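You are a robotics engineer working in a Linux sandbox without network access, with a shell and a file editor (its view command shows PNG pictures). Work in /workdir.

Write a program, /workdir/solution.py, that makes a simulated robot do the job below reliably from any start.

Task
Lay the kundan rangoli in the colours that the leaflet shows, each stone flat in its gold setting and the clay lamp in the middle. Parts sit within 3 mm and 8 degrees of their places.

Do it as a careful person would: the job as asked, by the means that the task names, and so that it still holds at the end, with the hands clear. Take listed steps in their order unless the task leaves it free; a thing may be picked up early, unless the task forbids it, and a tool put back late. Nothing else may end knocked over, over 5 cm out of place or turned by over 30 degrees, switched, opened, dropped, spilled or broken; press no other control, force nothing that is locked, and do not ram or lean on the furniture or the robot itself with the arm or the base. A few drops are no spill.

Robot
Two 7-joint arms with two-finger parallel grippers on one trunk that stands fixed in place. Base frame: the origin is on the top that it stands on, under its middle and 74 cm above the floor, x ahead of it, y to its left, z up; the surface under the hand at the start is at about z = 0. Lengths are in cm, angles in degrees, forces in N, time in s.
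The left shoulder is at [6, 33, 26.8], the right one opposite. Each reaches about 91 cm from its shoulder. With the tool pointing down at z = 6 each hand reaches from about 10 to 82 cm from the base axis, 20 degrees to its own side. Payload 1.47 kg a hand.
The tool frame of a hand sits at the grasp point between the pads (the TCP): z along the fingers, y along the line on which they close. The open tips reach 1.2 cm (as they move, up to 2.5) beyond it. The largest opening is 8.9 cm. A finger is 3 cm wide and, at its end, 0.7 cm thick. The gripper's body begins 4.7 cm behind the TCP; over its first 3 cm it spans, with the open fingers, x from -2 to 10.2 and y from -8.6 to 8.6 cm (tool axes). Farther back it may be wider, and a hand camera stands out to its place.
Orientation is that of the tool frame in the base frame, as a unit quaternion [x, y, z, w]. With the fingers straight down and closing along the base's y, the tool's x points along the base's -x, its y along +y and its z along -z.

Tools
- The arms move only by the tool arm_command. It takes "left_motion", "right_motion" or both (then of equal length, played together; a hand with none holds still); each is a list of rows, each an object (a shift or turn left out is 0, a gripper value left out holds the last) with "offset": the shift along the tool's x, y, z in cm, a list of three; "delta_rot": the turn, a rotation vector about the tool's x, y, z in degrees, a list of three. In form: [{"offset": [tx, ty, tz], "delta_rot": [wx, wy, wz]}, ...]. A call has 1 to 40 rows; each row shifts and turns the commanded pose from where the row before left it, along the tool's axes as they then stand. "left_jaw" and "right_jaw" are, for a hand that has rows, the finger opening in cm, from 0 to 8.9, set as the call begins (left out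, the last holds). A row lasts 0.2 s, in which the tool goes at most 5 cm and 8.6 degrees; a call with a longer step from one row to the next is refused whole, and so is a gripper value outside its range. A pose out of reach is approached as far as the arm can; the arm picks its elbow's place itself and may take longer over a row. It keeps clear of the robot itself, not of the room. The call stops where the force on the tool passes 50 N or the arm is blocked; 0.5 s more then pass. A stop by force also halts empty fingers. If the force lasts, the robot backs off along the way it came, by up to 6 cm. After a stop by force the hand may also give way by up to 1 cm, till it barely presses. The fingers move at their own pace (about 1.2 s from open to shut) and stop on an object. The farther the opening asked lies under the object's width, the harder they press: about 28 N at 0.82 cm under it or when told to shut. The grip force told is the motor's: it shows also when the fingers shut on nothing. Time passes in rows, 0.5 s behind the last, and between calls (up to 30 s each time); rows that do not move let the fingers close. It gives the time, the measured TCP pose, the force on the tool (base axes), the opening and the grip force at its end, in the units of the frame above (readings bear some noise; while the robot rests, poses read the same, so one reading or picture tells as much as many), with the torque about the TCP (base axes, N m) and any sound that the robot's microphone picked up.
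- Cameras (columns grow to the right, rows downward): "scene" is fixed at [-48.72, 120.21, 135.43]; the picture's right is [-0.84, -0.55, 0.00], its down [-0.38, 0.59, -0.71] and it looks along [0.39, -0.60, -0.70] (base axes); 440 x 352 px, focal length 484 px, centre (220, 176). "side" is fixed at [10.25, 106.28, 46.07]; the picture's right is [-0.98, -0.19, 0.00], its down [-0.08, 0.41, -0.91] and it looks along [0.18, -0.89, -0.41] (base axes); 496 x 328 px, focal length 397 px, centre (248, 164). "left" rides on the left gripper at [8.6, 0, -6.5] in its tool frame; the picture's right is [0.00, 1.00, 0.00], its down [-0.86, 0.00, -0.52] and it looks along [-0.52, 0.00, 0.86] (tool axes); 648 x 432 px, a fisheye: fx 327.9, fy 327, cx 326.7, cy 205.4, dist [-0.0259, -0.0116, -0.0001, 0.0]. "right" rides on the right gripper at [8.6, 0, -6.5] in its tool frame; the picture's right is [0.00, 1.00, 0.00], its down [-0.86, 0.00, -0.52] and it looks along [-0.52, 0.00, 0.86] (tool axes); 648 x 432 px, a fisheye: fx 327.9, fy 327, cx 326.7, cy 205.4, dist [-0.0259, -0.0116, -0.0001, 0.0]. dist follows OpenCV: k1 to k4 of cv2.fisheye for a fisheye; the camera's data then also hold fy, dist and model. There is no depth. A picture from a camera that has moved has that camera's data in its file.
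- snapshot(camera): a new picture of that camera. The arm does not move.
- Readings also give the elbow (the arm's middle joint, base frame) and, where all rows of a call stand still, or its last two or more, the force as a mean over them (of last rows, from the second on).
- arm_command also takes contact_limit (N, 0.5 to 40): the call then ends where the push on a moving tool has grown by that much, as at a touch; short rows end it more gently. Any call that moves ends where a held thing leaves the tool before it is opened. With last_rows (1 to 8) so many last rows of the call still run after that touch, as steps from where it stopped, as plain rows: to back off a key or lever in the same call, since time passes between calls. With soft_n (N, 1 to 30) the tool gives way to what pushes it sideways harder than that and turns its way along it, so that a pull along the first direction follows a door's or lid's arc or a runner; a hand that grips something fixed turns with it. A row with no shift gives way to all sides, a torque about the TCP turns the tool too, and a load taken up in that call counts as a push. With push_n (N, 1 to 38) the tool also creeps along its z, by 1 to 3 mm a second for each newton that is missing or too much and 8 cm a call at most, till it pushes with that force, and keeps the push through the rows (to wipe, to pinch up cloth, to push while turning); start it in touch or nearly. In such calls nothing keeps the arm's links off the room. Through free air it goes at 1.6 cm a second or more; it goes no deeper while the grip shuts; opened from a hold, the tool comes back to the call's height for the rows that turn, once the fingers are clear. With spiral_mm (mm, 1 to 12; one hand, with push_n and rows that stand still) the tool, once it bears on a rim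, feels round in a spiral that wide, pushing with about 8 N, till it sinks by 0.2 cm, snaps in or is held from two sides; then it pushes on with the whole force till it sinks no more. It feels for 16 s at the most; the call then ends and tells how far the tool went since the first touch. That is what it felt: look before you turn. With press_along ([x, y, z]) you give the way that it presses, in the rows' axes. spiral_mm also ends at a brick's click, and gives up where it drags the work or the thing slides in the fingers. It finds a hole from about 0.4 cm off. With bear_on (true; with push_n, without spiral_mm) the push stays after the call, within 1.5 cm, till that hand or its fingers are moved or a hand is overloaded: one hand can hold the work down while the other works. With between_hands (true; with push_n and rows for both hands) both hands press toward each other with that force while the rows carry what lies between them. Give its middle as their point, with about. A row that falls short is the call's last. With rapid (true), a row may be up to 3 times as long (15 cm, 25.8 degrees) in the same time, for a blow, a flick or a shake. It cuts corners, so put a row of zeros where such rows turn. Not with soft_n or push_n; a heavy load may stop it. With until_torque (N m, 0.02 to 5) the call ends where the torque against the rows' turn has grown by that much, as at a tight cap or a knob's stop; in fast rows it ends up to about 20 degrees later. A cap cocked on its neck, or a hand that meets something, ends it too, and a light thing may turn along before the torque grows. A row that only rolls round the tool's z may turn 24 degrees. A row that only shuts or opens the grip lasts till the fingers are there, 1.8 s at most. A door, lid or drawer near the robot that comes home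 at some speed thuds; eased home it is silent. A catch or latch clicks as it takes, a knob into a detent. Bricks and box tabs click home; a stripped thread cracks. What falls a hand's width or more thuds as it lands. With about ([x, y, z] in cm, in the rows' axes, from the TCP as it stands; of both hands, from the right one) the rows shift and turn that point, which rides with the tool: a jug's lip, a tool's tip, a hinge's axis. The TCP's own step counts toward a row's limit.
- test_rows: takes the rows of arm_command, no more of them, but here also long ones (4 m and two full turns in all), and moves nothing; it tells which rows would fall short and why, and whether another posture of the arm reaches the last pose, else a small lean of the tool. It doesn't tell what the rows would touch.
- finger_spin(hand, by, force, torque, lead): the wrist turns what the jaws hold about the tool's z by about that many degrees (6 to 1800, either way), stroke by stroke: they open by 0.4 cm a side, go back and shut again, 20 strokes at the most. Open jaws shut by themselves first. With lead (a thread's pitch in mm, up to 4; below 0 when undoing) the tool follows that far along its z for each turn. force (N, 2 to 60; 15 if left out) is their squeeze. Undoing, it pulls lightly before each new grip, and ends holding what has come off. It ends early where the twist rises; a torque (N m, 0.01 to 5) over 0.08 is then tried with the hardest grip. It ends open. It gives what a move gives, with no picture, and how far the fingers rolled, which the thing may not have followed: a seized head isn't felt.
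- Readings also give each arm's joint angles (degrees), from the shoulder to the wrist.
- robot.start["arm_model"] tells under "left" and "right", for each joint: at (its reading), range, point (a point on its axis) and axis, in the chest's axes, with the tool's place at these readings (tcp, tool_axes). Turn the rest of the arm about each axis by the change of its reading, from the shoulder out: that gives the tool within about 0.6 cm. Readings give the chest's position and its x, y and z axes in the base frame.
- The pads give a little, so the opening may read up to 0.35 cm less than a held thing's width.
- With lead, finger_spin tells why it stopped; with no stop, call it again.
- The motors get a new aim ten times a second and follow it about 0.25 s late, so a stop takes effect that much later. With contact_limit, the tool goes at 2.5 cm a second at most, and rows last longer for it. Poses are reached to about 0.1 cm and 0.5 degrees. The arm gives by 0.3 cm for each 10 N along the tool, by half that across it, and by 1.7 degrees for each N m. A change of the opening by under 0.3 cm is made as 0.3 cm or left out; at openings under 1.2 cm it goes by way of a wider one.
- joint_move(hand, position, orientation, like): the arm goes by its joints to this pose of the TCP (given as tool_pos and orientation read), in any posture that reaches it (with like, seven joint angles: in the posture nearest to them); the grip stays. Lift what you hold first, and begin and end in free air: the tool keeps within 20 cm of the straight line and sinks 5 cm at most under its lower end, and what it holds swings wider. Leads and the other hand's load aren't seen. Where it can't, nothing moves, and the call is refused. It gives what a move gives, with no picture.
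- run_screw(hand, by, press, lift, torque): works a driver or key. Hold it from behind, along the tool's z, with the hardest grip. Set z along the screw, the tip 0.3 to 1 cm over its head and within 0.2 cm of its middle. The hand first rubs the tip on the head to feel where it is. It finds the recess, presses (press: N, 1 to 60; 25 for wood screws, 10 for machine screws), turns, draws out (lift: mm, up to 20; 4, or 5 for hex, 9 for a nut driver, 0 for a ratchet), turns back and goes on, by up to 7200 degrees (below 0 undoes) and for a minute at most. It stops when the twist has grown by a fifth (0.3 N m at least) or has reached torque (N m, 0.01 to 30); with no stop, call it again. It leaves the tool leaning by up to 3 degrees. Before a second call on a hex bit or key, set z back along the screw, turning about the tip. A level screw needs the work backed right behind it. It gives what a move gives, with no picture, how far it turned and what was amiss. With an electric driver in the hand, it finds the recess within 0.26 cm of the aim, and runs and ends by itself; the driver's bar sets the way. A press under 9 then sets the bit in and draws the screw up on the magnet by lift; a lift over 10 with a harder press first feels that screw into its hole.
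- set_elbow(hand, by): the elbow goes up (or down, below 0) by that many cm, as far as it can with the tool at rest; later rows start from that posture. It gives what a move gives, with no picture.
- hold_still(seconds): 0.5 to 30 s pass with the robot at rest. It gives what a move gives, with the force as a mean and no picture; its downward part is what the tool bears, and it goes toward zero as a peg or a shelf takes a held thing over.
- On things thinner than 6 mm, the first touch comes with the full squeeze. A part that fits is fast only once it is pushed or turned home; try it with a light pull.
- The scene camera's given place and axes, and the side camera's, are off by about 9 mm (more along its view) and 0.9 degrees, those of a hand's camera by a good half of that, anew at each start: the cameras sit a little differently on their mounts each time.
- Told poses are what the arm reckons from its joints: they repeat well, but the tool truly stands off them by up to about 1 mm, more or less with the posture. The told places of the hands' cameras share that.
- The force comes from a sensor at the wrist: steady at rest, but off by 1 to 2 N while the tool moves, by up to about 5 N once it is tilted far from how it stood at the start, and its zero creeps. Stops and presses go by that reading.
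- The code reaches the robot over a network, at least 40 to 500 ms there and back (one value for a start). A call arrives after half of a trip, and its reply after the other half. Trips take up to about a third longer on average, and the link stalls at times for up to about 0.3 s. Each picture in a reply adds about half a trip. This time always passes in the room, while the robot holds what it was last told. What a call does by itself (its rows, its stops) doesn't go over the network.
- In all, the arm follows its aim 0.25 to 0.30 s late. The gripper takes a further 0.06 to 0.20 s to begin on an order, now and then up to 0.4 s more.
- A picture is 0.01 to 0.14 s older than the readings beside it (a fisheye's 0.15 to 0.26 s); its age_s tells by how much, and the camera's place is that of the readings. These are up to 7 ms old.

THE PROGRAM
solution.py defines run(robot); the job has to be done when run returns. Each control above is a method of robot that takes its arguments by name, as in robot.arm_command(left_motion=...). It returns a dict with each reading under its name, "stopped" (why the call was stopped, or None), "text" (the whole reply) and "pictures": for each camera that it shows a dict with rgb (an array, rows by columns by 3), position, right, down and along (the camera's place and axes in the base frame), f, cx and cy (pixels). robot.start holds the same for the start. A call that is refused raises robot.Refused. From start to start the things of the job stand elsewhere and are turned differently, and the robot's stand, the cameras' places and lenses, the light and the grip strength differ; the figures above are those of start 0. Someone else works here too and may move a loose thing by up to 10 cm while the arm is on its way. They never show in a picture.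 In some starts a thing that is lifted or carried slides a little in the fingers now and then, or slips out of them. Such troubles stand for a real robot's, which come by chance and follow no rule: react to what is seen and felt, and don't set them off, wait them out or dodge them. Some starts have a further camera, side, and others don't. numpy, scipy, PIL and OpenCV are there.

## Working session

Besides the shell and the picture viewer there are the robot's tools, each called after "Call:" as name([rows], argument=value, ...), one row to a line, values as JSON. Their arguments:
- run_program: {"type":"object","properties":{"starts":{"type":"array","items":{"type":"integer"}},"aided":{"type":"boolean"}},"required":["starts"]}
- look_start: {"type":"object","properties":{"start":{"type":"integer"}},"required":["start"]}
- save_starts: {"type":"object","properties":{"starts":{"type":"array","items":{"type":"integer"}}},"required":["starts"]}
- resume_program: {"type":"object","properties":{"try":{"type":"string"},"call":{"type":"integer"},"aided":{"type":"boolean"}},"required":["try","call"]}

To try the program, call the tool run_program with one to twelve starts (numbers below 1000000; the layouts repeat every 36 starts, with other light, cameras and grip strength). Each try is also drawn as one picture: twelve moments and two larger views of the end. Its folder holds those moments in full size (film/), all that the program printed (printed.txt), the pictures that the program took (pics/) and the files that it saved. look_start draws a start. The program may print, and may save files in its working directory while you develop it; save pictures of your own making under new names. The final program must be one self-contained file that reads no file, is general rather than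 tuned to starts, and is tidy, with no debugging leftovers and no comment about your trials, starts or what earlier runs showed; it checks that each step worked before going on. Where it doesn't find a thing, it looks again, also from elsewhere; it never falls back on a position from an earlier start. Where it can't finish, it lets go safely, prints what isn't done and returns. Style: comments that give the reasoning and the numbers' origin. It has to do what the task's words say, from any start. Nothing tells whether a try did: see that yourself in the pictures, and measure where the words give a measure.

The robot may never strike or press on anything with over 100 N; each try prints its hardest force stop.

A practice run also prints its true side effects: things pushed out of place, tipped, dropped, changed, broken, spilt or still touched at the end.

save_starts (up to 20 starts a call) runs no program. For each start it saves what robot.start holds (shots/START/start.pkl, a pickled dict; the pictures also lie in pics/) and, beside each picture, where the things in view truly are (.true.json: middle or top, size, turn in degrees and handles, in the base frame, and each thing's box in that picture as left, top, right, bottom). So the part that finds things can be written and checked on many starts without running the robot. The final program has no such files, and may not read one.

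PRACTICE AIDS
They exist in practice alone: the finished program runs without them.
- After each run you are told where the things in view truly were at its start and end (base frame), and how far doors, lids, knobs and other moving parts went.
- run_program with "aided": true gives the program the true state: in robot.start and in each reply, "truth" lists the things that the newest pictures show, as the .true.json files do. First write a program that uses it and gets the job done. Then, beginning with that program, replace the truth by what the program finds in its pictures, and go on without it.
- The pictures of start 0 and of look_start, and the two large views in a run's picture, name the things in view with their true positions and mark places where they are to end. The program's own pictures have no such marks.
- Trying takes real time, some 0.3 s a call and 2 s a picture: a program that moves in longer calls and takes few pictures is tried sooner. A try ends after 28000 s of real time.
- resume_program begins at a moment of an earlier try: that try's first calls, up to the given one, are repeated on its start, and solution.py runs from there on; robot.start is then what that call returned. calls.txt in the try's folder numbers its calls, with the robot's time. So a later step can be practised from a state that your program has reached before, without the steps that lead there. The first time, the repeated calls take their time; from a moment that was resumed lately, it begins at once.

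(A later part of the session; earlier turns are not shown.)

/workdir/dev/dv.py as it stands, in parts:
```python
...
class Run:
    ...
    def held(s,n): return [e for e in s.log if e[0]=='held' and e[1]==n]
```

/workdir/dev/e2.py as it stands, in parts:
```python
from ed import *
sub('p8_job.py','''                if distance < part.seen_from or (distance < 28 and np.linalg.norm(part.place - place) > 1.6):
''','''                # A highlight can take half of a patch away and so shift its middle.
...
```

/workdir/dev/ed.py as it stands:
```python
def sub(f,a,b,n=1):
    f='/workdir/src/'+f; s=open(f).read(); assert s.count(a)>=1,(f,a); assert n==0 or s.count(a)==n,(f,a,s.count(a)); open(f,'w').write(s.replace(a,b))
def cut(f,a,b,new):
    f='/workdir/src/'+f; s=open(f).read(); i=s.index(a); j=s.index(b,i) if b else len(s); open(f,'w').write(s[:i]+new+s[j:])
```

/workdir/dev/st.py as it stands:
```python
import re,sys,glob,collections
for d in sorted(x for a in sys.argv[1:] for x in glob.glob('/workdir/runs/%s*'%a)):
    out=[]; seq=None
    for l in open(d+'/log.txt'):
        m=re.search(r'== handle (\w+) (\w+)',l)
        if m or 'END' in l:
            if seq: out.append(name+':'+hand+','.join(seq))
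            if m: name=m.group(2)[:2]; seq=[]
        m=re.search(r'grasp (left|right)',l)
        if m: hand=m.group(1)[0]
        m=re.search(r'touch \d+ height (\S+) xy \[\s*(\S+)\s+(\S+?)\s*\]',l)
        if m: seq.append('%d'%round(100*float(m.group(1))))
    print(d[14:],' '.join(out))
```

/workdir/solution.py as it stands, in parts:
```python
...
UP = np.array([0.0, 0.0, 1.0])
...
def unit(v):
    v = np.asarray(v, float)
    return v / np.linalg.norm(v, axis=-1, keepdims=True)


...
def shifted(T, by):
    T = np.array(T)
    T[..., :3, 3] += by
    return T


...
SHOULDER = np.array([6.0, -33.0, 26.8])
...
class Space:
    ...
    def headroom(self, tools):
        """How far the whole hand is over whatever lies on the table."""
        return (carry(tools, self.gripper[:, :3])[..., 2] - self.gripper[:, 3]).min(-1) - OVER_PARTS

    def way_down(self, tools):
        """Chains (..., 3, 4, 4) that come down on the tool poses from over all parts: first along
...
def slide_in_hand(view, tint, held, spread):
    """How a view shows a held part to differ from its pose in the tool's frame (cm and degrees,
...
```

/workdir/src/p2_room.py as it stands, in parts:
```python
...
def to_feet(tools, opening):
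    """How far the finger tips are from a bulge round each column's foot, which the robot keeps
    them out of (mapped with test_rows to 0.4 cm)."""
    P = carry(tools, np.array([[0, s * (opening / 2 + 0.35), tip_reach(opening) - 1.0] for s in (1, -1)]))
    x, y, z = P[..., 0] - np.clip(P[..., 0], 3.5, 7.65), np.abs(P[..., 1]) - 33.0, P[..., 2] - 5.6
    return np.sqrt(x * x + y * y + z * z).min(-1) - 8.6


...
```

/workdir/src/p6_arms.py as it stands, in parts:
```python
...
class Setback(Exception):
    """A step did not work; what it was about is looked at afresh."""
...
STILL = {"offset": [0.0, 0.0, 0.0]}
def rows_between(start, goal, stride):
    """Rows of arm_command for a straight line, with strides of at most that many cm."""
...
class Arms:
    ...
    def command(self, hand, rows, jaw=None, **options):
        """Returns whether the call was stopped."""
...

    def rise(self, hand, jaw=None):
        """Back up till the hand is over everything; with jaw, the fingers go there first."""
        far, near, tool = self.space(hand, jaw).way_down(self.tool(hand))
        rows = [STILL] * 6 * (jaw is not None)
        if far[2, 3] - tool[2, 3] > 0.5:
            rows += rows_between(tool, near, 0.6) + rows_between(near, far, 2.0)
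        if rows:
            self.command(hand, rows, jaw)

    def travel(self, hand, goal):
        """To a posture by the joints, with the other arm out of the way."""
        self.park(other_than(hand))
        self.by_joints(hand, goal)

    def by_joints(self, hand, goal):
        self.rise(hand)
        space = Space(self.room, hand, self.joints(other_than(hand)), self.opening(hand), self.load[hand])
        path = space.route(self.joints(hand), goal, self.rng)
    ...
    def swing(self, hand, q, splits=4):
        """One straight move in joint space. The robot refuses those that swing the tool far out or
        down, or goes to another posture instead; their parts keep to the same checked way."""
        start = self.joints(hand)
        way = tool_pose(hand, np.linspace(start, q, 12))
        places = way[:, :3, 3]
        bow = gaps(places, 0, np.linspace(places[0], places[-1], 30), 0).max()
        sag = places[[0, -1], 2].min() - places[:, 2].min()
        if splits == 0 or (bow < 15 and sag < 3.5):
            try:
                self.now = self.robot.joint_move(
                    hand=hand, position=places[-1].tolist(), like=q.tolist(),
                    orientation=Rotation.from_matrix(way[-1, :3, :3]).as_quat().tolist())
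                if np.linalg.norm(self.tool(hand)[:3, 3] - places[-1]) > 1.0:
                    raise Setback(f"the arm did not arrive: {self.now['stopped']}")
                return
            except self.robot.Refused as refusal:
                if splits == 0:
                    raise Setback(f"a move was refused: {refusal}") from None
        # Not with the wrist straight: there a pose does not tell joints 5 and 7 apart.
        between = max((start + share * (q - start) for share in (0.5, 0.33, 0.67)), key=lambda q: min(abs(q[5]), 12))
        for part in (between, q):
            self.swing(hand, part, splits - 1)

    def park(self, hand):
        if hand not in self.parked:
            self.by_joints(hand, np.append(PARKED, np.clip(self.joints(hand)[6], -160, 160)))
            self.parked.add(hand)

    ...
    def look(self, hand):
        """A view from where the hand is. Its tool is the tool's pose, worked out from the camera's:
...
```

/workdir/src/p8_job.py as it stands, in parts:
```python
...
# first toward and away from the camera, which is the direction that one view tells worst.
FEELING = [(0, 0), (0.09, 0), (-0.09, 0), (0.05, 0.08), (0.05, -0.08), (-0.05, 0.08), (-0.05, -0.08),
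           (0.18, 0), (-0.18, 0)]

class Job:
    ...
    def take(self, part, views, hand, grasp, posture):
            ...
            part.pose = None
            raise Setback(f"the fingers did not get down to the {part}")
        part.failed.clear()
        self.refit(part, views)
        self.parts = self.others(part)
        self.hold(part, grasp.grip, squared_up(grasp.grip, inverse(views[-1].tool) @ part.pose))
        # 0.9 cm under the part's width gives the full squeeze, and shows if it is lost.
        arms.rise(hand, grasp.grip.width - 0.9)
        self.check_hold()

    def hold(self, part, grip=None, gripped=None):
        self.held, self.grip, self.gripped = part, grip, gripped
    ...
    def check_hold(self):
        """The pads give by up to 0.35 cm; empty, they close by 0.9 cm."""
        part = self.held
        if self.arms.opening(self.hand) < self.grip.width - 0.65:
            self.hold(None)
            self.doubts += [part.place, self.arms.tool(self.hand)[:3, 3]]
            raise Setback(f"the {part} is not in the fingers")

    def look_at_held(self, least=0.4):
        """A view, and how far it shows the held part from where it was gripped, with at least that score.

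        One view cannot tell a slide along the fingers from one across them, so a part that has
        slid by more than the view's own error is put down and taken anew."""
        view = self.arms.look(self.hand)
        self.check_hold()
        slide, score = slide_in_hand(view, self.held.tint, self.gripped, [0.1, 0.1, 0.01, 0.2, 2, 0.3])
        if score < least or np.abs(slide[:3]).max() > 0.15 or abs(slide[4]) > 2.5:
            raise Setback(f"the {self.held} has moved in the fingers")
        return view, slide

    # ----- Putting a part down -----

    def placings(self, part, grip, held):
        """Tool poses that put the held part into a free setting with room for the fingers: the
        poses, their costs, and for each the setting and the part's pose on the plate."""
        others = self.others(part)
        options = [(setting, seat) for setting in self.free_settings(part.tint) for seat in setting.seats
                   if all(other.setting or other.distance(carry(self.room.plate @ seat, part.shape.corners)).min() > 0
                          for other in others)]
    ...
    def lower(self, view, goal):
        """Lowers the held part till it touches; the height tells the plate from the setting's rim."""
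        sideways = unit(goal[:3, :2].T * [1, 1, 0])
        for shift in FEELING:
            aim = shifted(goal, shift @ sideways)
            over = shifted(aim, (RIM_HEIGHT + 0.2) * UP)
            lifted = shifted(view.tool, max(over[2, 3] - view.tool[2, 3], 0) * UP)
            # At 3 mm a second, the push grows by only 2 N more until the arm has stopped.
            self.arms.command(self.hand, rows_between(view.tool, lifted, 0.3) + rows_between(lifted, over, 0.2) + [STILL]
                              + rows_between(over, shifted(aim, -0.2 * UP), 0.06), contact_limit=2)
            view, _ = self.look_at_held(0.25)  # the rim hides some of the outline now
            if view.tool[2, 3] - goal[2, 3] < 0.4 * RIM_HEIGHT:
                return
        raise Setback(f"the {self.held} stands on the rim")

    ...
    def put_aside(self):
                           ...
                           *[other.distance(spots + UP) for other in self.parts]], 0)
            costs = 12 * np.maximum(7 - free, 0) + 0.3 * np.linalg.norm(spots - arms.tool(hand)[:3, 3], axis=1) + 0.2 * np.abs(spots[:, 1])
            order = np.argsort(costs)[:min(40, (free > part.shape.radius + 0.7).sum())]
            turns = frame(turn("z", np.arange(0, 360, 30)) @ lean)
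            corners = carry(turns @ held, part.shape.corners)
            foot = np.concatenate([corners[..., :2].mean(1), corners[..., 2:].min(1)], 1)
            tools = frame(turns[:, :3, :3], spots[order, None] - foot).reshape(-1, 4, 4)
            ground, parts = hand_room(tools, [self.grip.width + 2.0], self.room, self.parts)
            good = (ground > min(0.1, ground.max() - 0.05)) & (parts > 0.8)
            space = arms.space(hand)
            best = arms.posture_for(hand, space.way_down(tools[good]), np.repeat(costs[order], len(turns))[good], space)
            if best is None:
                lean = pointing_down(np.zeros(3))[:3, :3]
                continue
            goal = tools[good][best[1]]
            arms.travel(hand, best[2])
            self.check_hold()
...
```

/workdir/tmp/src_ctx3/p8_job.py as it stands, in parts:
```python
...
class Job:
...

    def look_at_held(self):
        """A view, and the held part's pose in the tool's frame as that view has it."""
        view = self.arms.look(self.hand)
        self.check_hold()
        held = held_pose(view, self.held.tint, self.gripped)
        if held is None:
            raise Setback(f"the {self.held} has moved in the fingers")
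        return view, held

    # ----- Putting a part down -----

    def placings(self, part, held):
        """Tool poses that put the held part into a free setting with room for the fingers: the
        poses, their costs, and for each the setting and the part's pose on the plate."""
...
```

```bash
cd /workdir/dev && cat > e4.py <<'E'
from ed import *
cut('p6_arms.py','    def rise(','    def travel','''    def rise(self, hand, jaw=None):
        """Back up till the hand is over everything; with jaw, the fingers go there first."""
        space, rows = self.space(hand, jaw), [STILL] * 6 * (jaw is not None)
        for held_back in range(4):
            tool = start = self.tool(hand)
            if held_back:
                # Right at a column the robot refuses even to go up, but not to go outward.
                column = SHOULDER * [1, -np.sign(tool[1, 3]), 0]
                start = shifted(tool, unit((tool[:3, 3] - column) * [1, 1, 0]) + 0.7 * UP)
                rows = rows_between(tool, start, 0.5)
            far, near, _ = space.way_down(start)
            if far[2, 3] - tool[2, 3] > 0.5:
                rows = rows + rows_between(start, near, 0.6) + rows_between(near, far, 2.0)
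            if not rows or self.command(hand, rows, jaw) or space.headroom(self.tool(hand)) > 0:
                return

''')
cut('p6_arms.py','''        # Not with the wrist straight''','    def park','''        for part in ((start + q) / 2, q):
            self.swing(hand, part, splits - 1)

''')
cut('p8_job.py','    def look_at_held','    # ----- Putting','''    def look_at_held(self):
        """A view, and how far it shows the held part from where it was gripped.

        One view cannot tell a slide along the fingers from one across them, so a part that has
        slid by more than the view's own error is put down and taken anew."""
        view = self.arms.look(self.hand)
        self.check_hold()
        slide, score = slide_in_hand(view, self.held.tint, self.gripped, [0.1, 0.1, 0.01, 0.2, 2, 0.3])
        if score < 0.35 or np.abs(slide[:3]).max() > 0.25 or abs(slide[4]) > 4.5:
            raise Setback(f"the {self.held} has moved in the fingers")
        return view, slide

''')
sub('p8_job.py','''            view, _ = self.look_at_held(0.25)  # the rim hides some of the outline now
''','''            self.check_hold()
            view = self.arms.look(self.hand)
''')
sub('p8_job.py','FEELING = [(0, 0), (0.09, 0), (-0.09, 0), (0.05, 0.08), (0.05, -0.08), (-0.05, 0.08), (-0.05, -0.08),\n           (0.18, 0), (-0.18, 0)]','FEELING = [(0, 0), (-0.09, 0), (0.09, 0), (-0.05, 0.08), (-0.05, -0.08), (0.05, 0.08), (0.05, -0.08),\n           (-0.18, 0), (0.18, 0)]')
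sub('p8_job.py','''            good = (ground > min(0.1, ground.max() - 0.05)) & (parts > 0.8)''','''            good = (ground > min(0.1, ground.max(initial=-9) - 0.05)) & (parts > 0.8)''')
E
python3 e4.py; cd ..; python3 - <<'E'
import re
s=open('/workdir/src/p6_arms.py').read()
s=s.replace("column = SHOULDER * [1, -np.sign(tool[1, 3]), 0]","column = SHOULDER * [1, -np.sign(tool[1, 3]), 0]")
E
./build.sh dbg; python3 -c "
import ast;ast.parse(open('solution.py').read())"; cat src/p3_view.py src/p4_parts.py
```

```text
# ---------------------------------------------------------------------------------------------
# Pictures. Only the hand cameras are used: they come close, and they can be calibrated.
# ---------------------------------------------------------------------------------------------
class Lens:
    """How a hand camera differs from what is told of it."""

    def __init__(self):
        self.fix = np.zeros(10)  # mount shift (cm) and turn (degrees); focal share, cx, cy, k1
        self.grey = np.ones(3)   # the mat's colour, which is taken as neutral


class View:
    def __init__(self, picture, lens):
        self.picture, self.lens = picture, lens
        axes = np.array([picture["right"], picture["down"], picture["along"]]).T
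        self.told = frame(Rotation.from_matrix(axes).as_matrix(), picture["position"])
        self.size = np.array(picture["rgb"].shape[1::-1])
        self.correct(lens.fix)

    def correct(self, fix, nudge=np.eye(4)):
        self.pose = self.told @ twist(fix) @ nudge
        self.eye = self.pose[:3, 3]
        self.focal = np.array([self.picture["f"], self.picture["fy"]]) * (1 + fix[6])
        self.centre = np.array([self.picture["cx"], self.picture["cy"]]) + fix[7:9]
        self.bend = [*self.picture["dist"][:0:-1], self.picture["dist"][0] + fix[9], 1]

    @cached_property
    def colours(self):
        return (self.picture["rgb"] / self.lens.grey).astype(np.float32)

    def project(self, P):
        q = (P - self.eye) @ self.pose[:3, :3]
        r = np.hypot(q[..., 0], q[..., 1]) + 1e-12
        angle = np.minimum(np.arctan2(r, q[..., 2]), 1.4)
        return q[..., :2] * (angle * np.polyval(self.bend, angle ** 2) / r)[..., None] * self.focal + self.centre

    def rays(self, pixels):
        xy = (pixels - self.centre) / self.focal
        r = angle = np.linalg.norm(xy, axis=-1, keepdims=True) + 1e-12
        for _ in range(8):
            angle = r / np.polyval(self.bend, angle ** 2)
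        return np.concatenate([np.sin(angle) * xy / r, np.cos(angle)], -1) @ self.pose[:3, :3].T

    def on_level(self, pixels, z):
        """Where the rays meet the height z; those that miss it end far away."""
        rays = self.rays(pixels)
        return self.eye + rays * ((z - self.eye[2]) / np.minimum(rays[..., 2:], -1e-3))

    def holds(self, pixels, margin=4):
        """The fisheye's circle of 320 px cuts off the picture's corners."""
        return ((pixels > margin).all(-1) & (pixels < self.size - 1 - margin).all(-1)
                & (np.linalg.norm(pixels - self.centre, axis=-1) < 320 - margin))

    def sample(self, pixels):
        """Colours at a grid (rows, columns, 2) of pixel positions."""
        return cv2.remap(self.colours, pixels.astype(np.float32), None, cv2.INTER_LINEAR)


# Hue range (degrees) of each part once the mat is made grey, and about half of its saturation.
# The wooden top has a hue of 33 and a saturation under 0.23.
TINTS = {"pink": (-62, -19, 0.22), "red": (-19, 7, 0.33), "orange": (7, 33, 0.42),
         "yellow": (45, 64, 0.42), "green": (105, 185, 0.24), "blue": (205, 255, 0.30),
         "clay": (2, 33, 0.36), "wax": (38, 66, 0.20)}


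def hue_and_saturation(colours):
    # The 6 grey levels added keep the grain of dark places from passing for colour.
    hsv = cv2.cvtColor(colours + np.float32(6), cv2.COLOR_RGB2HSV)
    return (hsv[..., 0] + 90) % 360 - 90, hsv[..., 1]


def likeness(colours, tint):
    """From 0 to 1, how well each pixel has the tint; 0.5 is the border."""
    hue, saturation = hue_and_saturation(colours)
    low, high, least = TINTS[tint]
    within = 0.5 + np.minimum(hue - low, high - hue) / 8
    return np.clip(np.minimum(within, 0.5 + 1.4 * (saturation / least - 1)), 0, 1)


def patches(colours, tint):
    """Which pixels may belong to a part; the lamp is filled with wax."""
    return np.any([likeness(colours, t) > 0.5 for t in ((tint, "wax") if tint == "clay" else (tint,))], 0)


def solve(residuals, x, rounds=5, soft=None):
    """Gauss-Newton. residuals(x) gives (measurements, priors), both in standard deviations; with
    soft, measurements count less and less beyond that many."""
    x = np.array(x, float)
    for _ in range(rounds):
        measured, priors = residuals(x)
        r = np.concatenate([measured, priors])
        J = np.stack([(np.concatenate(residuals(x + d)) - r) / 1e-4 for d in 1e-4 * np.eye(len(x))], 1)
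        weight = np.ones(len(r))
        if soft:
            weight[:len(measured)] = 1 / (1 + (measured / soft) ** 2)
        x -= np.linalg.solve(J.T * weight @ J + 1e-6 * np.eye(len(x)), J.T * weight @ r)
    return x


# ---------------------------------------------------------------------------------------------
# The parts, and their poses from their outlines. A part's frame has its origin in the middle of
# its underside, x along its length and z up.
# ---------------------------------------------------------------------------------------------
# A way to grip a shape: the line of closing, the width there, a grid over the patch that both
# pads meet, and whether that lies on parallel walls.
Grip = namedtuple("Grip", "across width patch square")


class Shape:
    def __init__(self, name, outline, tiers, period, grips, sides):
        """tiers: (height, scale of the outline); period: the turn that maps it onto itself;
        grips: (direction, x of the patch's middle, half its length); sides: directions of the
        walls that it can lie on, within one period."""
        self.name, self.period = name, period
        self.corners = np.array([(s * x, s * y, z) for z, s in tiers for x, y in outline])
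        self.middle = np.array([0, 0, tiers[-1][0] / 2])
        self.radius = np.linalg.norm(self.corners[:, :2], axis=1).max()
        self.turns = turn("z", np.arange(0, 360, period))
        self.faces = np.vstack([-UP, UP, turn("z", sides)[:, :, 0]])  # underside, crown, walls
        self.grips = []
        for direction, x, half in grips:
            across, along, _ = turn("z", direction).T
            patch = [[x, 0, z] + a * along for a in np.linspace(-half, half, 5)
                     for z in np.linspace(tiers[1][0], tiers[2][0], 9)]
            self.grips.append(Grip(across, np.ptp(self.corners @ across), np.array(patch), half > 0))
        hull = ConvexHull(self.corners)
        self.planes = np.unique(hull.equations.round(3), axis=0)
        # Points all over it, to tell how near it comes to an edge such as the mat's.
        shares = np.array([(i, j, 3 - i - j) for i in range(4) for j in range(4 - i)]) / 3
        skin = (shares @ self.corners[hull.simplices]).reshape(-1, 3)
        self.skin = skin[np.unique((skin / 0.3).round(), axis=0, return_index=True)[1]]


def regular(n, radius):
    return radius * turn("z", np.arange(n) * 360 / n)[:, :2, 0]


# Sizes as measured with the calibrated hand cameras: upright walls under a crown of two steps.
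STONE = ((0, 0.88), (0.14, 1), (1.5, 1), (1.8, 0.78), (2.0, 0.48))
DROP_SIDE = [(1.53, 1.06), (0.06, 1.65), (-1.35, 1.65), (-2.45, 0.95)]
DROP = Shape("drop", [(2.75, 0), *DROP_SIDE, (-2.75, 0), *[(x, -y) for x, y in DROP_SIDE[::-1]]],
             STONE, 360, [(90, -0.64, 0.7), (0, 0, 0)], [90, -90, 68, -68])
DIAMOND = Shape("diamond", [(2.3, 0), (0, 1.5), (-2.3, 0), (0, -1.5)],
                STONE, 180, [(56.9, 0, 0.8), (123.1, 0, 0.8)], [56.9, 123.1])
OCTAGON = Shape("octagon", regular(8, 1.35), STONE, 45, [(22.5 + 45 * k, 0, 0.5) for k in range(4)], [22.5])
LAMP = Shape("lamp", regular(36, 1.0), ((0, 2.08), (1.6, 2.57), (2.3, 2.6)),
             10, [(20 * k, 0, 0.5) for k in range(9)], [0])
SHAPE_OF = {"clay": LAMP, "red": DROP, "green": DROP, "orange": DIAMOND, "blue": DIAMOND,
            "pink": OCTAGON, "yellow": OCTAGON}


def centre_of(shape, pose):
    return pose[..., :3, :3] @ shape.middle + pose[..., :3, 3]


def moved(shape, pose, x):
    """The pose after a shift and a turn about the part's middle, both along the base's axes."""
    about = frame(p=centre_of(shape, pose))
    return about @ twist(x) @ inverse(about) @ pose


def facing(direction):
    """Two unit vectors square to a direction, as rows."""
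    a = unit(np.cross(direction, np.eye(3)[np.argmin(np.abs(direction))]))
    return np.array([a, np.cross(unit(direction), a)])


def blob_planes(view, tint, near):
    """Normals of 32 planes through the camera that touch the coloured patch nearest to a point."""
    half, n = SHAPE_OF[tint].radius + 3, 161
    axes, steps = facing(near - view.eye), np.linspace(-half, half, n)
    P = near + steps[None, :, None] * axes[0] + steps[:, None, None] * axes[1]
    pixels = view.project(P)
    colours = cv2.GaussianBlur(view.sample(pixels), (0, 0), 1)
    mask = cv2.morphologyEx(patches(colours, tint).astype(np.uint8), cv2.MORPH_OPEN, np.ones((3, 3)))
    count, labels = cv2.connectedComponents(mask)
    nearness = np.exp(-((P - near) ** 2).sum(-1) / 6) * (2 * half / n) ** 2
    areas = np.bincount(labels.ravel(), nearness.ravel())[1:]
    if count < 2 or areas.max() < 0.5:
        return None
    patch = labels == 1 + areas.argmax()
    if not view.holds(pixels[patch]).all():
        return None
    outward = regular(32, 1.0) @ axes
    touching = P[patch][(P[patch] @ outward.T).argmax(0)]
    return unit(np.cross(np.cross(touching - view.eye, outward), touching - view.eye))


@cache
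def attitudes(shape):
    """All the ways that a part can lie, about 12 degrees apart."""
    found = []
    for tilt in range(0, 181, 12):
        for toward in np.linspace(0, 360, 1 + int(30 * np.sin(np.radians(tilt))), endpoint=False):
            lean = turn("z", toward) @ turn("y", tilt) @ turn("z", -toward)
            found.append(lean @ turn("z", np.arange(0, shape.period, 11.25)))
    return np.concatenate(found)


def rough_poses(shape, seen, R, count):
    """Unlike poses, out of the attitudes R, that fit the touching planes seen from two or more
    eyes; the best first. With the attitude given, each plane is linear in the part's place."""
    normals = np.vstack([planes for _, planes in seen])
    offsets = np.concatenate([planes @ eye for eye, planes in seen])
    wanted = offsets - ((normals @ R).astype(np.float32) @ shape.corners.T.astype(np.float32)).max(-1)
    places = wanted @ np.linalg.pinv(normals).T
    misfit = np.abs(places @ normals.T - wanted).mean(1)
    poses = []
    for i in np.argsort(misfit)[:400]:
        if len(poses) < count and all(angle_of(R[i].T @ pose[:3, :3] @ shape.turns).min() > 30 for pose in poses):
            poses.append(frame(R[i], places[i]))
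    return poses


def outline_of(view, shape, pose, floor):
    """Points on the part's outline (in its frame), their pixels and the outward normals there.
    Points lower than floor are left out."""
    rays = carry(pose, shape.corners) - view.eye
    sight = unit(rays.mean(0))
    flat = rays @ facing(sight).T / (rays @ sight)[:, None]
    ring = cv2.convexHull(flat.astype(np.float32), returnPoints=False).ravel()
    points, along = [], []
    for i, j in zip(ring, np.roll(ring, -1)):
        a, b = shape.corners[i], shape.corners[j]
        if shape is LAMP and abs(a[2] - b[2]) > 1:
            continue  # the lamp's waist lies inside its hull
        n = int(np.linalg.norm(flat[i] - flat[j]) * view.focal[0] / 3 + 0.5)  # one per 3 px
        points += [a + (b - a) * (k + 0.5) / n for k in range(n)]
        along += [unit(b - a)] * n
    points, along = np.reshape(points, (-1, 3)), np.reshape(along, (-1, 3))
    pixels = view.project(carry(pose, points))
    normals = unit(view.project(carry(pose, points + 0.01 * along)) - pixels)[:, ::-1] * [1, -1]
    normals *= np.sign(((pixels - view.project(centre_of(shape, pose))) * normals).sum(1))[:, None]
    inside = view.holds(pixels, 8) & (carry(pose, points)[:, 2] > floor)
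    return points[inside], pixels[inside], normals[inside]


def edge_offsets(view, tint, pixels, normals, reach):
    """How far out (px) along each normal the part ends, and from 0 to 1 how clearly."""
    t = np.arange(-reach - 4, reach + 4.1, 0.5)
    sideways = normals[:, None, ::-1] * [1, -1]
    line = pixels[:, None] + t[:, None] * normals[:, None]
    colours = sum(view.sample(line + k * sideways) for k in (-1, 0, 1)) / 3
    rows, middle = np.arange(len(pixels)), np.arange(8, len(t) - 8)
    nearness = 1 - 0.3 * (t[middle] / reach) ** 2

    def both_sides(values, n):
        total = np.cumsum(values, 1)
        return (total[:, middle - 1] - total[:, middle - 1 - n]) / n, (total[:, middle + n] - total[:, middle]) / n
    within, beyond = both_sides(likeness(colours, tint), 6)
    best = ((within - beyond) * nearness).argmax(1)
    # Colours mix linearly across a blurred edge. Measured square to the ground's own colour, the
    # mix is blind to shadows, and its integral is the edge's place to a fraction of a pixel.
    window = colours[rows[:, None], middle[best][:, None] + np.arange(-8, 9)]
    inner, ground = window[:, 2:5].mean(1), unit(window[:, 13:].mean(1) + 8)
    contrast = inner - (inner * ground).sum(1, keepdims=True) * ground
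    share = (window[:, 4:13] * contrast[:, None]).sum(-1) / ((contrast ** 2).sum(1, keepdims=True) + 1e-6)
    offsets = t[middle[best]] - 2.25 + 0.5 * np.clip(share, 0, 1).sum(1)
    clear = np.clip(2.5 * (within - beyond)[rows, best] - 0.6, 0, 1) * np.clip(np.linalg.norm(contrast, axis=1) / 12, 0, 1)
    # The stones are glossy: seen at a slant, a wall mirrors the ground and has no tint left.
    # There any step in colour will do that has nothing of the tint beyond it.
    jump = np.linalg.norm(np.subtract(*both_sides(np.sqrt(colours + 10), 3)), axis=-1)
    peak = jump >= cv2.dilate(jump, np.ones((1, 5)))
    peak[:, [0, -1]] = False
    plain = peak * np.clip(jump / 0.5 - 0.3, 0, 1) * np.clip(2 - 2.5 * beyond, 0, 1)
    best = (plain * nearness).argmax(1)
    untinted = 0.6 * plain[rows, best] > clear
    return np.where(untinted, t[middle[best]], offsets), np.where(untinted, 0.6 * plain[rows, best], clear)


def fit_outline(views, tint, pose, prior, reaches, floor):
    """Refines a pose on the part's edges in the views; prior(pose) adds residuals. Returns the
    pose and the share of the outline that has an edge within a pixel."""
    shape = SHAPE_OF[tint]
    # The arm stands up to 1 mm off its told pose, so each of several views may shift by itself.
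    slack = [0.05 * view.focal[0] / np.linalg.norm(pose[:3, 3] - view.eye) * (len(views) > 1) for view in views]
    shifts = np.zeros((len(views), 2))
    for reach in reaches:
        edges, clear = [], []
        for k, view in enumerate(views):
            points, pixels, normals = outline_of(view, shape, pose, floor)
            if len(points):
                pixels = pixels + slack[k] * shifts[k]
                offsets, clearness = edge_offsets(view, tint, pixels, normals, reach)
                edges.append((k, points, normals, (pixels * normals).sum(1) + offsets))
                clear.append(clearness)
        if not edges:
            return pose, 0.0
        clear = np.concatenate(clear)

        def misses(T, by):
            return np.concatenate([((views[k].project(carry(T, points)) + slack[k] * by[k]) * normals).sum(1) - found
                                   for k, points, normals, found in edges])

        def residuals(x):
            T = moved(shape, pose, x)
            steady = x[:6] / [2, 2, 2, 20, 20, 20]  # holds what the views leave open
            return misses(T, x[6:].reshape(-1, 2)) * clear, np.concatenate([steady, x[6:], prior(T)])
        x = solve(residuals, np.concatenate([np.zeros(6), shifts.ravel()]), 3, soft=reach / 4)
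        pose, shifts = moved(shape, pose, x), x[6:].reshape(-1, 2)
    return pose, float(np.mean((clear > 0.2) * np.exp(-misses(pose, shifts) ** 2)))


# On the plate, the rims hide a part's foot, and its lowest walls mirror their gold.
PLATE_FLOOR = PLATE_TOP + RIM_HEIGHT + 0.25


def fit_lying(views, tint, pose, face, room, props, reaches):
    """fit_outline for a part that touches the ground, the rims or one of the props (other parts).
    With a face, it lies level on that one."""
    shape = SHAPE_OF[tint]

    def prior(T):
        P = carry(T, shape.skin if face is None else shape.corners)
        over = min([room.to_ground(P).min(), *(prop.distance(P).min() for prop in props)])
        gap = max(over, 0) + min(room.to_ground(P, rims=0).min(), 0)
        return [gap / 0.08, *([] if face is None else T[:2, :3] @ shape.faces[face] / 0.005)]
    floor = PLATE_FLOOR if room.level_at(centre_of(shape, pose)) == PLATE_TOP else -np.inf
    pose, score = fit_outline(views, tint, pose, prior, reaches, floor)
    # From above, the crown hardly shows in the outline, but a stone on its crown stands 4 mm
    # higher than an upright one. So a fit is scored by its gap to the ground, too.
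    return pose, score * np.exp(-(prior(pose)[0] / 3) ** 2)


def agreement(view, tint, pose):
    """The share of a part's outline that has its tint (or a highlight) just inside, less the share
    that has it just outside."""
    _, pixels, normals = outline_of(view, SHAPE_OF[tint], pose, -np.inf)
    if len(pixels) < 10:
        return 0.0
    cm = normals * view.focal[0] / np.linalg.norm(pose[:3, 3] - view.eye)
    colours = view.sample(np.array([pixels - 0.45 * cm, pixels + 0.25 * cm]))
    within, beyond = patches(colours, tint)
    return np.mean(within | (colours[0].min(-1) > 170)) - np.mean(beyond)


def lying_pose(views, tint, near, room, props):
    """Pose of a part that lies near a point, the face it lies level on (or None), and a score."""
    shape = SHAPE_OF[tint]
    seen = [(view.eye, blob_planes(view, tint, near)) for view in views]
    seen = [(eye, planes) for eye, planes in seen if planes is not None]
    if len(seen) < 2:
        return None, None, 0.0
    tries = [(pose, None) for pose in rough_poses(shape, seen, attitudes(shape), 4)]
    for face, normal in enumerate(shape.faces):
        level = np.vstack([facing(-normal), -normal])
        tries += [(pose, face) for pose in rough_poses(shape, seen, turn("z", np.arange(0, 360, 5)) @ level, 1)]
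    found = []
    for pose, face in tries:
        pose, score = fit_lying(views, tint, pose, face, room, props, (7, 4, 2.5))
        # It can lean only on something, and a lean too small to tell is taken for none.
        around = centre_of(shape, pose) + np.pad(regular(12, shape.radius), ((0, 0), (0, 1)))
        even = not props and {room.level_at(p) for p in around} in ({0}, {MAT_TOP})
        doubtful = face is None and (even or tilt_of(pose) < 8)
        found.append((score + 0.04 * (face == 0) - 0.25 * doubtful, pose, face, score))
    return max(found, key=lambda entry: entry[0])[1:]


def sightings(view, room):
    """(tint, place, range) of the parts that a view shows on the table."""
    pixels = np.stack(np.meshgrid(*[np.arange(n, dtype=float) for n in view.size]), -1)
    ranges = cv2.resize(np.linalg.norm(view.on_level(pixels[::4, ::4], 2.0) - view.eye, axis=-1), view.size)
    usable = view.holds(pixels, 2) & (ranges < min(56, 2.2 * (view.eye[2] - 2)))
    colours = cv2.GaussianBlur(view.colours, (0, 0), 0.8)
    found = []
    for tint, shape in SHAPE_OF.items():
        # Highlights are holes in a patch; rims, dots and the plate's red edge are too thin for a part.
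        mask = (patches(colours, tint) & usable).astype(np.uint8)
        outlines = cv2.findContours(mask, cv2.RETR_CCOMP, cv2.CHAIN_APPROX_SIMPLE)[0]
        for outline in outlines:
            x, y = outline[0, 0]
            if cv2.contourArea(outline) * (ranges[y, x] / view.focal[0]) ** 2 < 1.5:
                cv2.drawContours(mask, [outline], -1, 1, -1)
        depth = cv2.distanceTransform(np.pad(mask, 1), cv2.DIST_L2, 5)[1:-1, 1:-1] * ranges / view.focal[0]
        core = depth > (1.85 if shape is LAMP else 0.7)
        count, _, _, middles = cv2.connectedComponentsWithStats(core.astype(np.uint8))
        for pixel in middles[1:count]:
            place = view.on_level(pixel, room.level_at(view.on_level(pixel, 1.5)) + shape.middle[2])
            distance = np.linalg.norm(place - view.eye)
            whole = view.holds(pixel, shape.radius * view.focal[0] / distance)
            of_lamp = any(t == "clay" and np.linalg.norm(p - place) < 3.3 for t, p, _ in found)
            if whole and room.on_table(place) and room.in_sight(view.eye, place, 0.6) and not of_lamp:
                found.append((tint, place, distance))
    return found
```

Call:
run_program(starts=[29,4,3,27], aided=true)

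```text
start 29: the program ran to its end; ended at 943 s after 473 calls; force stops 0; side effects: none; picture: runs/018_start29/film.png
truly, at the start (base frame, cm): drop stone middle [26.9, -26.5, 1.9], turned -142.0 degrees; drop stone middle [15.0, 38.6, 1.0], turned 3.0 degrees; drop stone middle [40.6, -49.9, 1.0], turned 92.0 degrees; drop stone middle [42.5, 46.4, 1.0], turned 89.0 degrees; drop stone middle [39.7, 34.1, 1.9], turned 91.0 degrees; drop stone middle [14.6, 9.7, 1.0], turned 155.0 degrees; diamond stone middle [25.2, -38.6, 1.9], turned -178.0 degrees; diamond stone middle [42.4, -38.3, 1.9], turned -62.0 degrees; diamond stone middle [49.4, -36.3, 1.9], turned 6.0 degrees; diamond stone middle [49.9, 36.1, 1.9], turned 95.0 degrees; diamond stone middle [47.3, 21.6, 1.9], turned -24.0 degrees; diamond stone middle [31.7, -33.5, 1.9], turned -55.0 degrees; octagon stone middle [45.1, -30.3, 1.9], turned 81.0 degrees; octagon stone middle [15.2, -44.3, 1.0], turned -148.0 degrees; octagon stone middle [25.1, 24.6, 1.9], turned 5.0 degrees; octagon stone middle [10.6, 21.6, 1.0], turned -92.0 degrees
truly, at the end (base frame, cm): drop stone middle [34.5, -9.9, 2.8], turned -90.0 degrees; drop stone middle [34.5, 3.9, 2.8], turned 90.0 degrees; drop stone middle [40.5, 0.5, 2.8], turned 30.0 degrees; drop stone middle [40.5, -6.5, 2.8], turned -30.0 degrees; drop stone middle [28.5, 0.5, 2.8], turned 150.0 degrees; drop stone middle [28.5, -6.5, 2.8], turned -150.0 degrees; diamond stone middle [39.9, -12.2, 2.8], turned 120.0 degrees; diamond stone middle [29.2, 6.3, 2.8], turned -60.0 degrees; diamond stone middle [23.8, -3.0, 2.8], turned 179.0 degrees; diamond stone middle [29.2, -12.3, 2.8], turned 60.0 degrees; diamond stone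 middle [39.8, 6.2, 2.8], turned -120.0 degrees; diamond stone middle [45.3, -3.0, 2.8], turned 0.0 degrees; octagon stone middle [34.5, -15.3, 2.8], turned -180.0 degrees; octagon stone middle [45.2, -9.2, 2.8], turned -31.0 degrees; octagon stone middle [45.2, 3.2, 2.8], turned -150.0 degrees; octagon stone middle [23.8, -9.2, 2.8], turned 165.0 degrees
laid 19 setbacks 1 calls 473 real 888

start 4: the program ran to its end; ended at 1314 s after 599 calls; force stops 0; side effects: none; picture: runs/018_start4/film.png
truly, at the start (base frame, cm): drop stone middle [46.6, -12.1, 1.9], turned -158.0 degrees; drop stone middle [34.3, 46.5, 1.9], turned -20.0 degrees; drop stone middle [4.0, -17.0, 1.0], turned -64.0 degrees; drop stone middle [23.4, 28.9, 1.9], turned -86.0 degrees; drop stone middle [11.2, 20.5, 1.0], turned -135.0 degrees; drop stone middle [39.0, 27.2, 1.9], turned -82.0 degrees; diamond stone middle [43.3, -19.3, 1.9], turned -4.0 degrees; diamond stone middle [23.5, -14.7, 1.9], turned -34.0 degrees; diamond stone middle [23.8, -32.9, 1.9], turned 112.0 degrees; diamond stone middle [48.9, 46.4, 1.9], turned -66.0 degrees; diamond stone middle [45.7, 29.1, 1.9], turned 63.0 degrees; diamond stone middle [53.4, -18.1, 1.3], turned -69.0 degrees; octagon stone middle [29.1, -40.6, 1.0], turned -115.0 degrees; octagon stone middle [12.2, -6.4, 1.0], turned -40.0 degrees; octagon stone middle [24.4, 39.6, 1.9], turned -179.0 degrees; octagon stone middle [50.4, 36.1, 1.9], turned 141.0 degrees
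truly, at the end (base frame, cm): drop stone middle [28.5, 10.4, 2.8], turned 149.0 degrees; drop stone middle [40.5, 3.5, 2.8], turned -30.0 degrees; drop stone middle [34.5, 0.1, 2.8], turned -90.0 degrees; drop stone middle [34.5, 13.9, 2.8], turned 90.0 degrees; drop stone middle [40.5, 10.4, 2.8], turned 30.0 degrees; drop stone middle [28.5, 3.5, 2.8], turned -150.0 degrees; diamond stone middle [23.8, 6.9, 2.8], turned 180.0 degrees; diamond stone middle [29.2, 16.3, 2.8], turned -60.0 degrees; diamond stone middle [39.9, -2.3, 2.8], turned 120.0 degrees; diamond stone middle [45.2, 7.0, 2.8], turned -180.0 degrees; diamond stone middle [39.9, 16.2, 2.8], turned 60.0 degrees; diamond stone middle [29.1, -2.3, 2.8], turned 59.0 degrees; octagon stone middle [34.5, -5.3, 2.8], turned 0.0 degrees; octagon stone middle [23.8, 0.8, 2.8], turned -150.0 degrees; octagon stone middle [45.1, 13.1, 2.8], turned 30.0 degrees; octagon stone middle [45.1, 0.9, 2.8], turned 15.0 degrees
laid 19 setbacks 4 calls 599 real 1212

start 3: the program ran to its end; ended at 1040 s after 484 calls; force stops 0; side effects: none; picture: runs/018_start3/film.png
truly, at the start (base frame, cm): drop stone middle [40.4, -28.5, 1.9], turned -74.0 degrees; drop stone middle [23.9, 19.4, 1.9], turned 130.0 degrees; drop stone middle [6.7, -20.5, 1.0], turned 177.0 degrees; drop stone middle [19.7, 28.3, 1.9], turned 177.0 degrees; drop stone middle [41.5, 16.8, 1.9], turned -155.0 degrees; drop stone middle [9.7, 13.9, 1.0], turned 59.0 degrees; diamond stone middle [10.6, -11.1, 1.0], turned 99.0 degrees; diamond stone middle [33.4, -37.2, 1.9], turned 81.0 degrees; diamond stone middle [47.7, -27.2, 1.9], turned -137.0 degrees; diamond stone middle [33.2, 39.1, 1.5], turned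 -165.0 degrees; diamond stone middle [50.2, 27.7, 1.9], turned 102.0 degrees; diamond stone middle [49.3, -33.9, 1.9], turned -88.0 degrees; octagon stone middle [16.8, -26.1, 1.3], turned 80.0 degrees; octagon stone middle [21.8, -48.3, 1.0], turned 12.0 degrees; octagon stone middle [39.4, 42.8, 1.0], turned 129.0 degrees; octagon stone middle [45.6, 36.4, 1.9], turned -116.0 degrees
truly, at the end (base frame, cm): drop stone middle [34.5, -9.9, 2.8], turned -90.0 degrees; drop stone middle [28.5, -6.4, 2.8], turned -150.0 degrees; drop stone middle [40.5, 0.5, 2.8], turned 30.0 degrees; drop stone middle [34.5, 3.9, 2.8], turned 90.0 degrees; drop stone middle [28.5, 0.5, 2.8], turned 150.0 degrees; drop stone middle [40.5, -6.4, 2.8], turned -30.0 degrees; diamond stone middle [23.8, -3.0, 2.8], turned -180.0 degrees; diamond stone middle [29.2, -12.2, 2.8], turned 60.0 degrees; diamond stone middle [39.8, 6.3, 2.8], turned -120.0 degrees; diamond stone middle [29.1, 6.3, 2.8], turned -60.0 degrees; diamond stone middle [39.8, -12.3, 2.8], turned -60.0 degrees; diamond stone middle [45.2, -3.0, 2.8], turned 0.0 degrees; octagon stone middle [34.5, -15.3, 2.8], turned -135.0 degrees; octagon stone middle [45.1, -9.1, 2.8], turned 15.0 degrees; octagon stone middle [45.1, 3.2, 2.8], turned -61.0 degrees; octagon stone middle [23.9, -9.1, 2.8], turned -150.0 degrees
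laid 19 setbacks 2 calls 484 real 941

start 27: the program ran to its end; ended at 1324 s after 617 calls; force stops 0; side effects: none; picture: runs/018_start27/film.png
truly, at the start (base frame, cm): drop stone middle [16.3, -29.8, 1.0], turned -137.0 degrees; drop stone middle [42.6, 17.4, 1.9], turned 7.0 degrees; drop stone middle [47.9, -41.9, 1.9], turned 153.0 degrees; drop stone middle [13.5, 14.0, 1.0], turned -26.0 degrees; drop stone middle [26.4, 31.2, 1.9], turned -57.0 degrees; drop stone middle [49.0, 23.7, 1.9], turned -139.0 degrees; diamond stone middle [32.8, -22.2, 1.9], turned -84.0 degrees; diamond stone middle [26.3, -45.7, 1.5], turned -81.0 degrees; diamond stone middle [41.0, -40.5, 1.9], turned 104.0 degrees; diamond stone middle [18.4, 42.7, 1.0], turned -114.0 degrees; diamond stone middle [25.9, 43.5, 1.0], turned 58.0 degrees; octagon stone middle [54.5, -32.0, 1.0], turned 151.0 degrees; octagon stone middle [12.7, -13.1, 1.0], turned 58.0 degrees; octagon stone middle [43.9, 39.1, 1.4], turned -120.0 degrees; octagon stone middle [19.7, 34.4, 1.9], turned 47.0 degrees; octagon stone middle [36.6, -52.6, 1.0], turned 31.0 degrees
truly, at the end (base frame, cm): drop stone middle [40.5, 0.4, 2.8], turned 30.0 degrees; drop stone middle [28.5, -6.5, 2.8], turned -150.0 degrees; drop stone middle [34.5, -10.0, 2.8], turned -90.0 degrees; drop stone middle [34.5, 3.9, 2.8], turned 90.0 degrees; drop stone middle [28.5, 0.4, 2.8], turned 150.0 degrees; drop stone middle [40.6, -6.5, 2.8], turned -30.0 degrees; diamond stone middle [39.9, -12.4, 2.8], turned 120.0 degrees; diamond stone middle [45.2, -3.1, 2.8], turned 0.0 degrees; diamond stone middle [23.8, -3.0, 2.8], turned 180.0 degrees; diamond stone middle [29.2, 6.3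, 2.8], turned -60.0 degrees; diamond stone middle [39.9, 6.2, 2.8], turned 60.0 degrees; diamond stone middle [29.1, -12.3, 2.8], turned -120.0 degrees; octagon stone middle [45.1, 3.1, 2.8], turned -15.0 degrees; octagon stone middle [23.8, -9.1, 2.8], turned -105.0 degrees; octagon stone middle [23.9, 3.1, 2.8], turned -75.0 degrees; octagon stone middle [45.2, -9.2, 2.8], turned 15.0 degrees
laid 19 setbacks 9 calls 617 real 1221
```

```bash
cd /workdir; for s in 29 4 3 27; do echo "--- $s"; grep -h "SETBACK\|REFUSED\|DOUBT\|search\|out of reach\|ASIDE\|NONE\|thud" runs/018_start$s/log.txt | cut -c1-170; done; python3 dev/st.py 018
```

```text
--- 29
[  49   95]   grasp right ASIDE tool [ 18.74 -28.38   4.25] tilt 25 open 6.3 cost 24 q [ 26. -33.  -5. 167.  -3.  70.  14.] cpu 7.9
[ 147  288]   !! SETBACK the red drop is not where it was measured (fit 0.09)
[ 186  363]   grasp left ASIDE tool [16.32 38.68  3.05] tilt 24 open 4.4 cost 109 q [ 34. -54. -53. 167. -37.  85.  22.] cpu 0.9
[ 341  662]   grasp right ASIDE tool [ 15.42 -46.08   3.13] tilt 24 open 3.6 cost 160 q [-61. -28.  -4. 164.   5.  67.  14.] cpu 3.9
[ 356  701]   grasp right ASIDE tool [ 32.68 -31.95   4.11] tilt 16 open 3.6 cost 57 q [ -1. -19.  13. 157. -10.  52. -42.] cpu 1.4
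[ 465  926]   DOUBT 465 orange diamond 240 off [ 0.08  0.09 -0.  ] turn 2.2 score 0.43 TRUE d=[-0.1   0.03  0.06] yaw 60.0 tilt 0
[ 465  926]   DOUBT 465 blue diamond 300 off [ 0.05 -0.12  0.  ] turn 3.1 score 0.13 TRUE d=[-0.08 -0.08  0.06] yaw 120.0 tilt 0
[ 465  926]   DOUBT 465 yellow octagon 30 off [-0.03  0.    0.  ] turn 6.3 score 0.87 TRUE d=[-0.06 -0.04  0.06] yaw -150.0 tilt 0
[ 467  932]   DOUBT 467 orange diamond 240 off [-0.08 -0.04  0.  ] turn 4.4 score 0.45 TRUE d=[-0.1   0.03  0.06] yaw 60.0 tilt 0
[ 467  932]   DOUBT 467 yellow octagon 30 off [ 0.03 -0.06  0.  ] turn 6.9 score 0.34 TRUE d=[-0.06 -0.04  0.06] yaw -150.0 tilt 0
--- 4
[ 115  231]   !! SETBACK the arm did not arrive: stopped (left hand): the held thing left the tool; the commanded pose is now the measured one (fit 0.74)
[ 115  231]   !! SETBACK the green drop is not in the fingers (fit 0.74)
[ 123  244]   grasp left ASIDE tool [39.32 17.97  5.21] tilt 48 open 6.6 cost 129 q [ 51.  29. -14. 107. -15.  89. 158.] cpu 0.9
[ 157  330]   grasp right ASIDE tool [ 46.95 -12.08   3.94] tilt 24 open 6.6 cost 58 q [ 27.  14. -11. 124.  33.  54.  54.] cpu 0.3
[ 191  413]   grasp left ASIDE tool [11.77 19.84  2.89] tilt 24 open 6.6 cost 56 q [ 50. -31.   8. 167.   9.  68.   6.] cpu 1.1
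[ 286  631]   !! SETBACK the blue diamond has moved in the fingers (fit 0.34)
[ 295  654]   grasp right ASIDE tool [ 52.35 -18.52   3.75] tilt 0 open 5.0 cost 147 q [ 70.  23. -55. 122.  26.  47. 158.] cpu 0.6
[ 309  691]   grasp right ASIDE tool [ 34.34 -17.79   4.63] tilt 27 open 4.4 cost 72 q [ 11.  -1.   3. 140.  23.  61.  62.] cpu 0.7
[ 362  808]   grasp right ASIDE tool [ 24.81 -33.72   4.11] tilt 32 open 3.6 cost 188 q [-12. -14.  -5. 154.  10.  70.  14.] cpu 1.6
[ 375  848]   grasp right ASIDE tool [ 25.25 -27.01   4.66] tilt 27 open 4.4 cost 71 q [ 25. -15. -12. 153.   2.  68.  38.] cpu 0.7
[ 456 1009]   !! SETBACK the pink octagon stands on the rim (fit 0.36)
[ 596 1303]   DOUBT 596 orange diamond 240 off [0.16 0.15 0.  ] turn 12.4 score 0.37 TRUE d=[ 0.03 -0.01  0.06] yaw 59.0 tilt 0
[ 596 1303]   DOUBT 596 blue diamond 300 off [ 0.2  -0.16 -0.  ] turn 6.6 score 0.43 TRUE d=[-0.05 -0.02  0.06] yaw 120.0 tilt 0
--- 3
[  52  110]   !! SETBACK the clay lamp is not where it was measured (fit 0.11)
[  61  123]   !! SETBACK the clay lamp is no longer where it was (fit 0.11)
[ 101  205]   grasp right ASIDE tool [  6.72 -19.58   2.78] tilt 24 open 6.6 cost 63 q [ 83. -32.   5. 168.   2.  69.  -2.] cpu 1.5
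[ 291  609]   grasp left ASIDE tool [33.48 39.88  3.39] tilt 24 open 3.6 cost 29 q [-16.  -7. -14. 146.  16.  60. -58.] cpu 1.3
[ 377  793]   grasp right ASIDE tool [ 17.25 -26.15   3.39] tilt 32 open 3.6 cost 104 q [ 11. -26.  -1. 164.  10.  73.  14.] cpu 1.5
[ 391  834]   grasp right ASIDE tool [ 24.8  -24.62   3.99] tilt 16 open 3.6 cost 95 q [ 29. -26.  -4. 162.  -3.  60.  -2.] cpu 1.4
[ 404  869]   grasp right ASIDE tool [ 26.47 -22.75   4.08] tilt 8 open 3.6 cost 85 q [ 30. -30.  -3. 166.  -3.  52.  -2.] cpu 1.3
[ 417  900]   grasp right ASIDE tool [ 31.49 -25.33   4.12] tilt 0 open 3.6 cost 71 q [  1. -30.  18. 167.  13.  43. 158.] cpu 1.0
[ 481 1033]   DOUBT 481 orange diamond 0 off [-0.03  0.18  0.  ] turn 0.6 score 0.43 TRUE d=[0.03 0.08 0.06] yaw 0.0 tilt 0
[ 481 1033]   DOUBT 481 blue diamond 300 off [-0.05 -0.2  -0.  ] turn 0.0 score 0.38 TRUE d=[0.09 0.08 0.06] yaw -60.0 tilt 0
[ 481 1033]   DOUBT 481 yellow octagon 270 off [-0.11  0.12  0.  ] turn 6.4 score 0.78 TRUE d=[0.04 0.03 0.06] yaw -135.0 tilt 0
--- 27
[  67  145]   grasp left ASIDE tool [ 16.21 -29.14   3.44] tilt 20 open 4.6 cost 79 q [ 70.  24.   9. 113.  10.  25. 110.] cpu 1.0
[  73  163]   !! SETBACK the red drop is not where it was measured (fit 0.24)
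[ 117  259]   !! SETBACK the green drop is not in the fingers (fit 0.76)
[ 188  392]   !! SETBACK the red drop stands on the rim (fit 0.62)
[ 266  576]   !! SETBACK the blue diamond is no longer where it was (fit 0.63)
[ 299  629]   !! SETBACK the blue diamond stands on the rim (fit 0.77)
[ 326  686]   grasp right ASIDE tool [  7.97 -42.68   3.3 ] tilt 40 open 3.6 cost 46 q [-85. -14.  -8. 157.   3.  77.   6.] cpu 1.9
[ 357  764]   grasp right ASIDE tool [ 26.1  -46.19   3.2 ] tilt 16 open 3.6 cost 15 q [ -45.  -27.   -2.  164.   17.   53. -122.] cpu 1.6
[ 430  929]   !! SETBACK the arm did not arrive: stopped (right hand): the held thing left the tool; the commanded pose is now the measured one (fit 0.70)
[ 430  929]   !! SETBACK the pink octagon is not in the fingers (fit 0.70)
[ 438  940]   grasp right ASIDE tool [14.84 -7.96  3.07] tilt 8 open 3.6 cost 60 q [ 75. -21.  -2. 160.  -5.  49. -18.] cpu 1.0
[ 497 1065]   !! SETBACK the yellow octagon stands on the rim (fit 0.64)
[ 552 1184]   !! SETBACK the pink octagon is not in the fingers (fit 0.83)
[ 583 1243]   grasp left ASIDE tool [43.84 39.95  3.21] tilt 5 open 3.6 cost 27 q [  0.  -8. -12. 151.  -1.  32.  78.] cpu 2.2
[ 611 1307]   DOUBT 611 orange diamond 240 off [-0.14 -0.04 -0.  ] turn 1.6 score 0.29 TRUE d=[0.01 0.01 0.06] yaw -120.0 tilt 0
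[ 611 1307]   DOUBT 611 blue diamond 300 off [ 0.08 -0.02 -0.  ] turn 0.8 score 0.26 TRUE d=[-0.07  0.09  0.06] yaw 120.0 tilt 0
[ 613 1314]   DOUBT 613 orange diamond 240 off [-0.12 -0.03  0.  ] turn 3.7 score 0.42 TRUE d=[0.01 0.01 0.06] yaw -120.0 tilt 0
018_start27 la:r-2 dr:l-5 dr:l-9 dr:l-6 dr:l4 dr:r26,24,24,48,22,46,21,61,38 dr:r-3 dr:l-4 di:l-5 di:l-7 di:r48,55,56,47,57,16,18,56,40 di:r-1 di:r-3 di:r3 di:r2 oc:r21,-6 oc:r-6 oc:r20,18,22,20,18,22,25,20,30 oc:r-10 oc:l31,28,0 oc:r-4 oc:l-6
018_start29 la:r32,0 dr:r31,24,-3 dr:r-1 dr:l17,-11 dr:l-7 dr:l-3 dr:l-6 di:l-3 di:l-5 di:r-2 di:r17,18,6 di:r-3 di:r-7 oc:r-9 oc:r2 oc:r15,16,35,-13 oc:l-8 oc:l2 oc:l18,-14
018_start3 la:r5 dr:r-4 dr:r25,6 dr:l1 dr:l-5 dr:l-8 dr:r7 di:r-4 di:r4 di:r7 di:r-1 di:l3 di:l32,35,4 oc:l1 oc:l-4 oc:l-4 oc:r-2 oc:r-5 oc:r-1
018_start4 la:r-2 dr:r-2 dr:r-7 dr:r-5 dr:r-17 dr:r-3 dr:l1 di:l8 di:l-4 di:r23,22,-4 di:r-9 di:r-1 di:r27,27,30,-2 oc:r21,56,44,58,59,60,22,57,51 oc:r22,-8 oc:r19,20,34,15,23,21,38,-13 oc:l25,37,22,0 oc:l-4 oc:l-1 oc:r1
```

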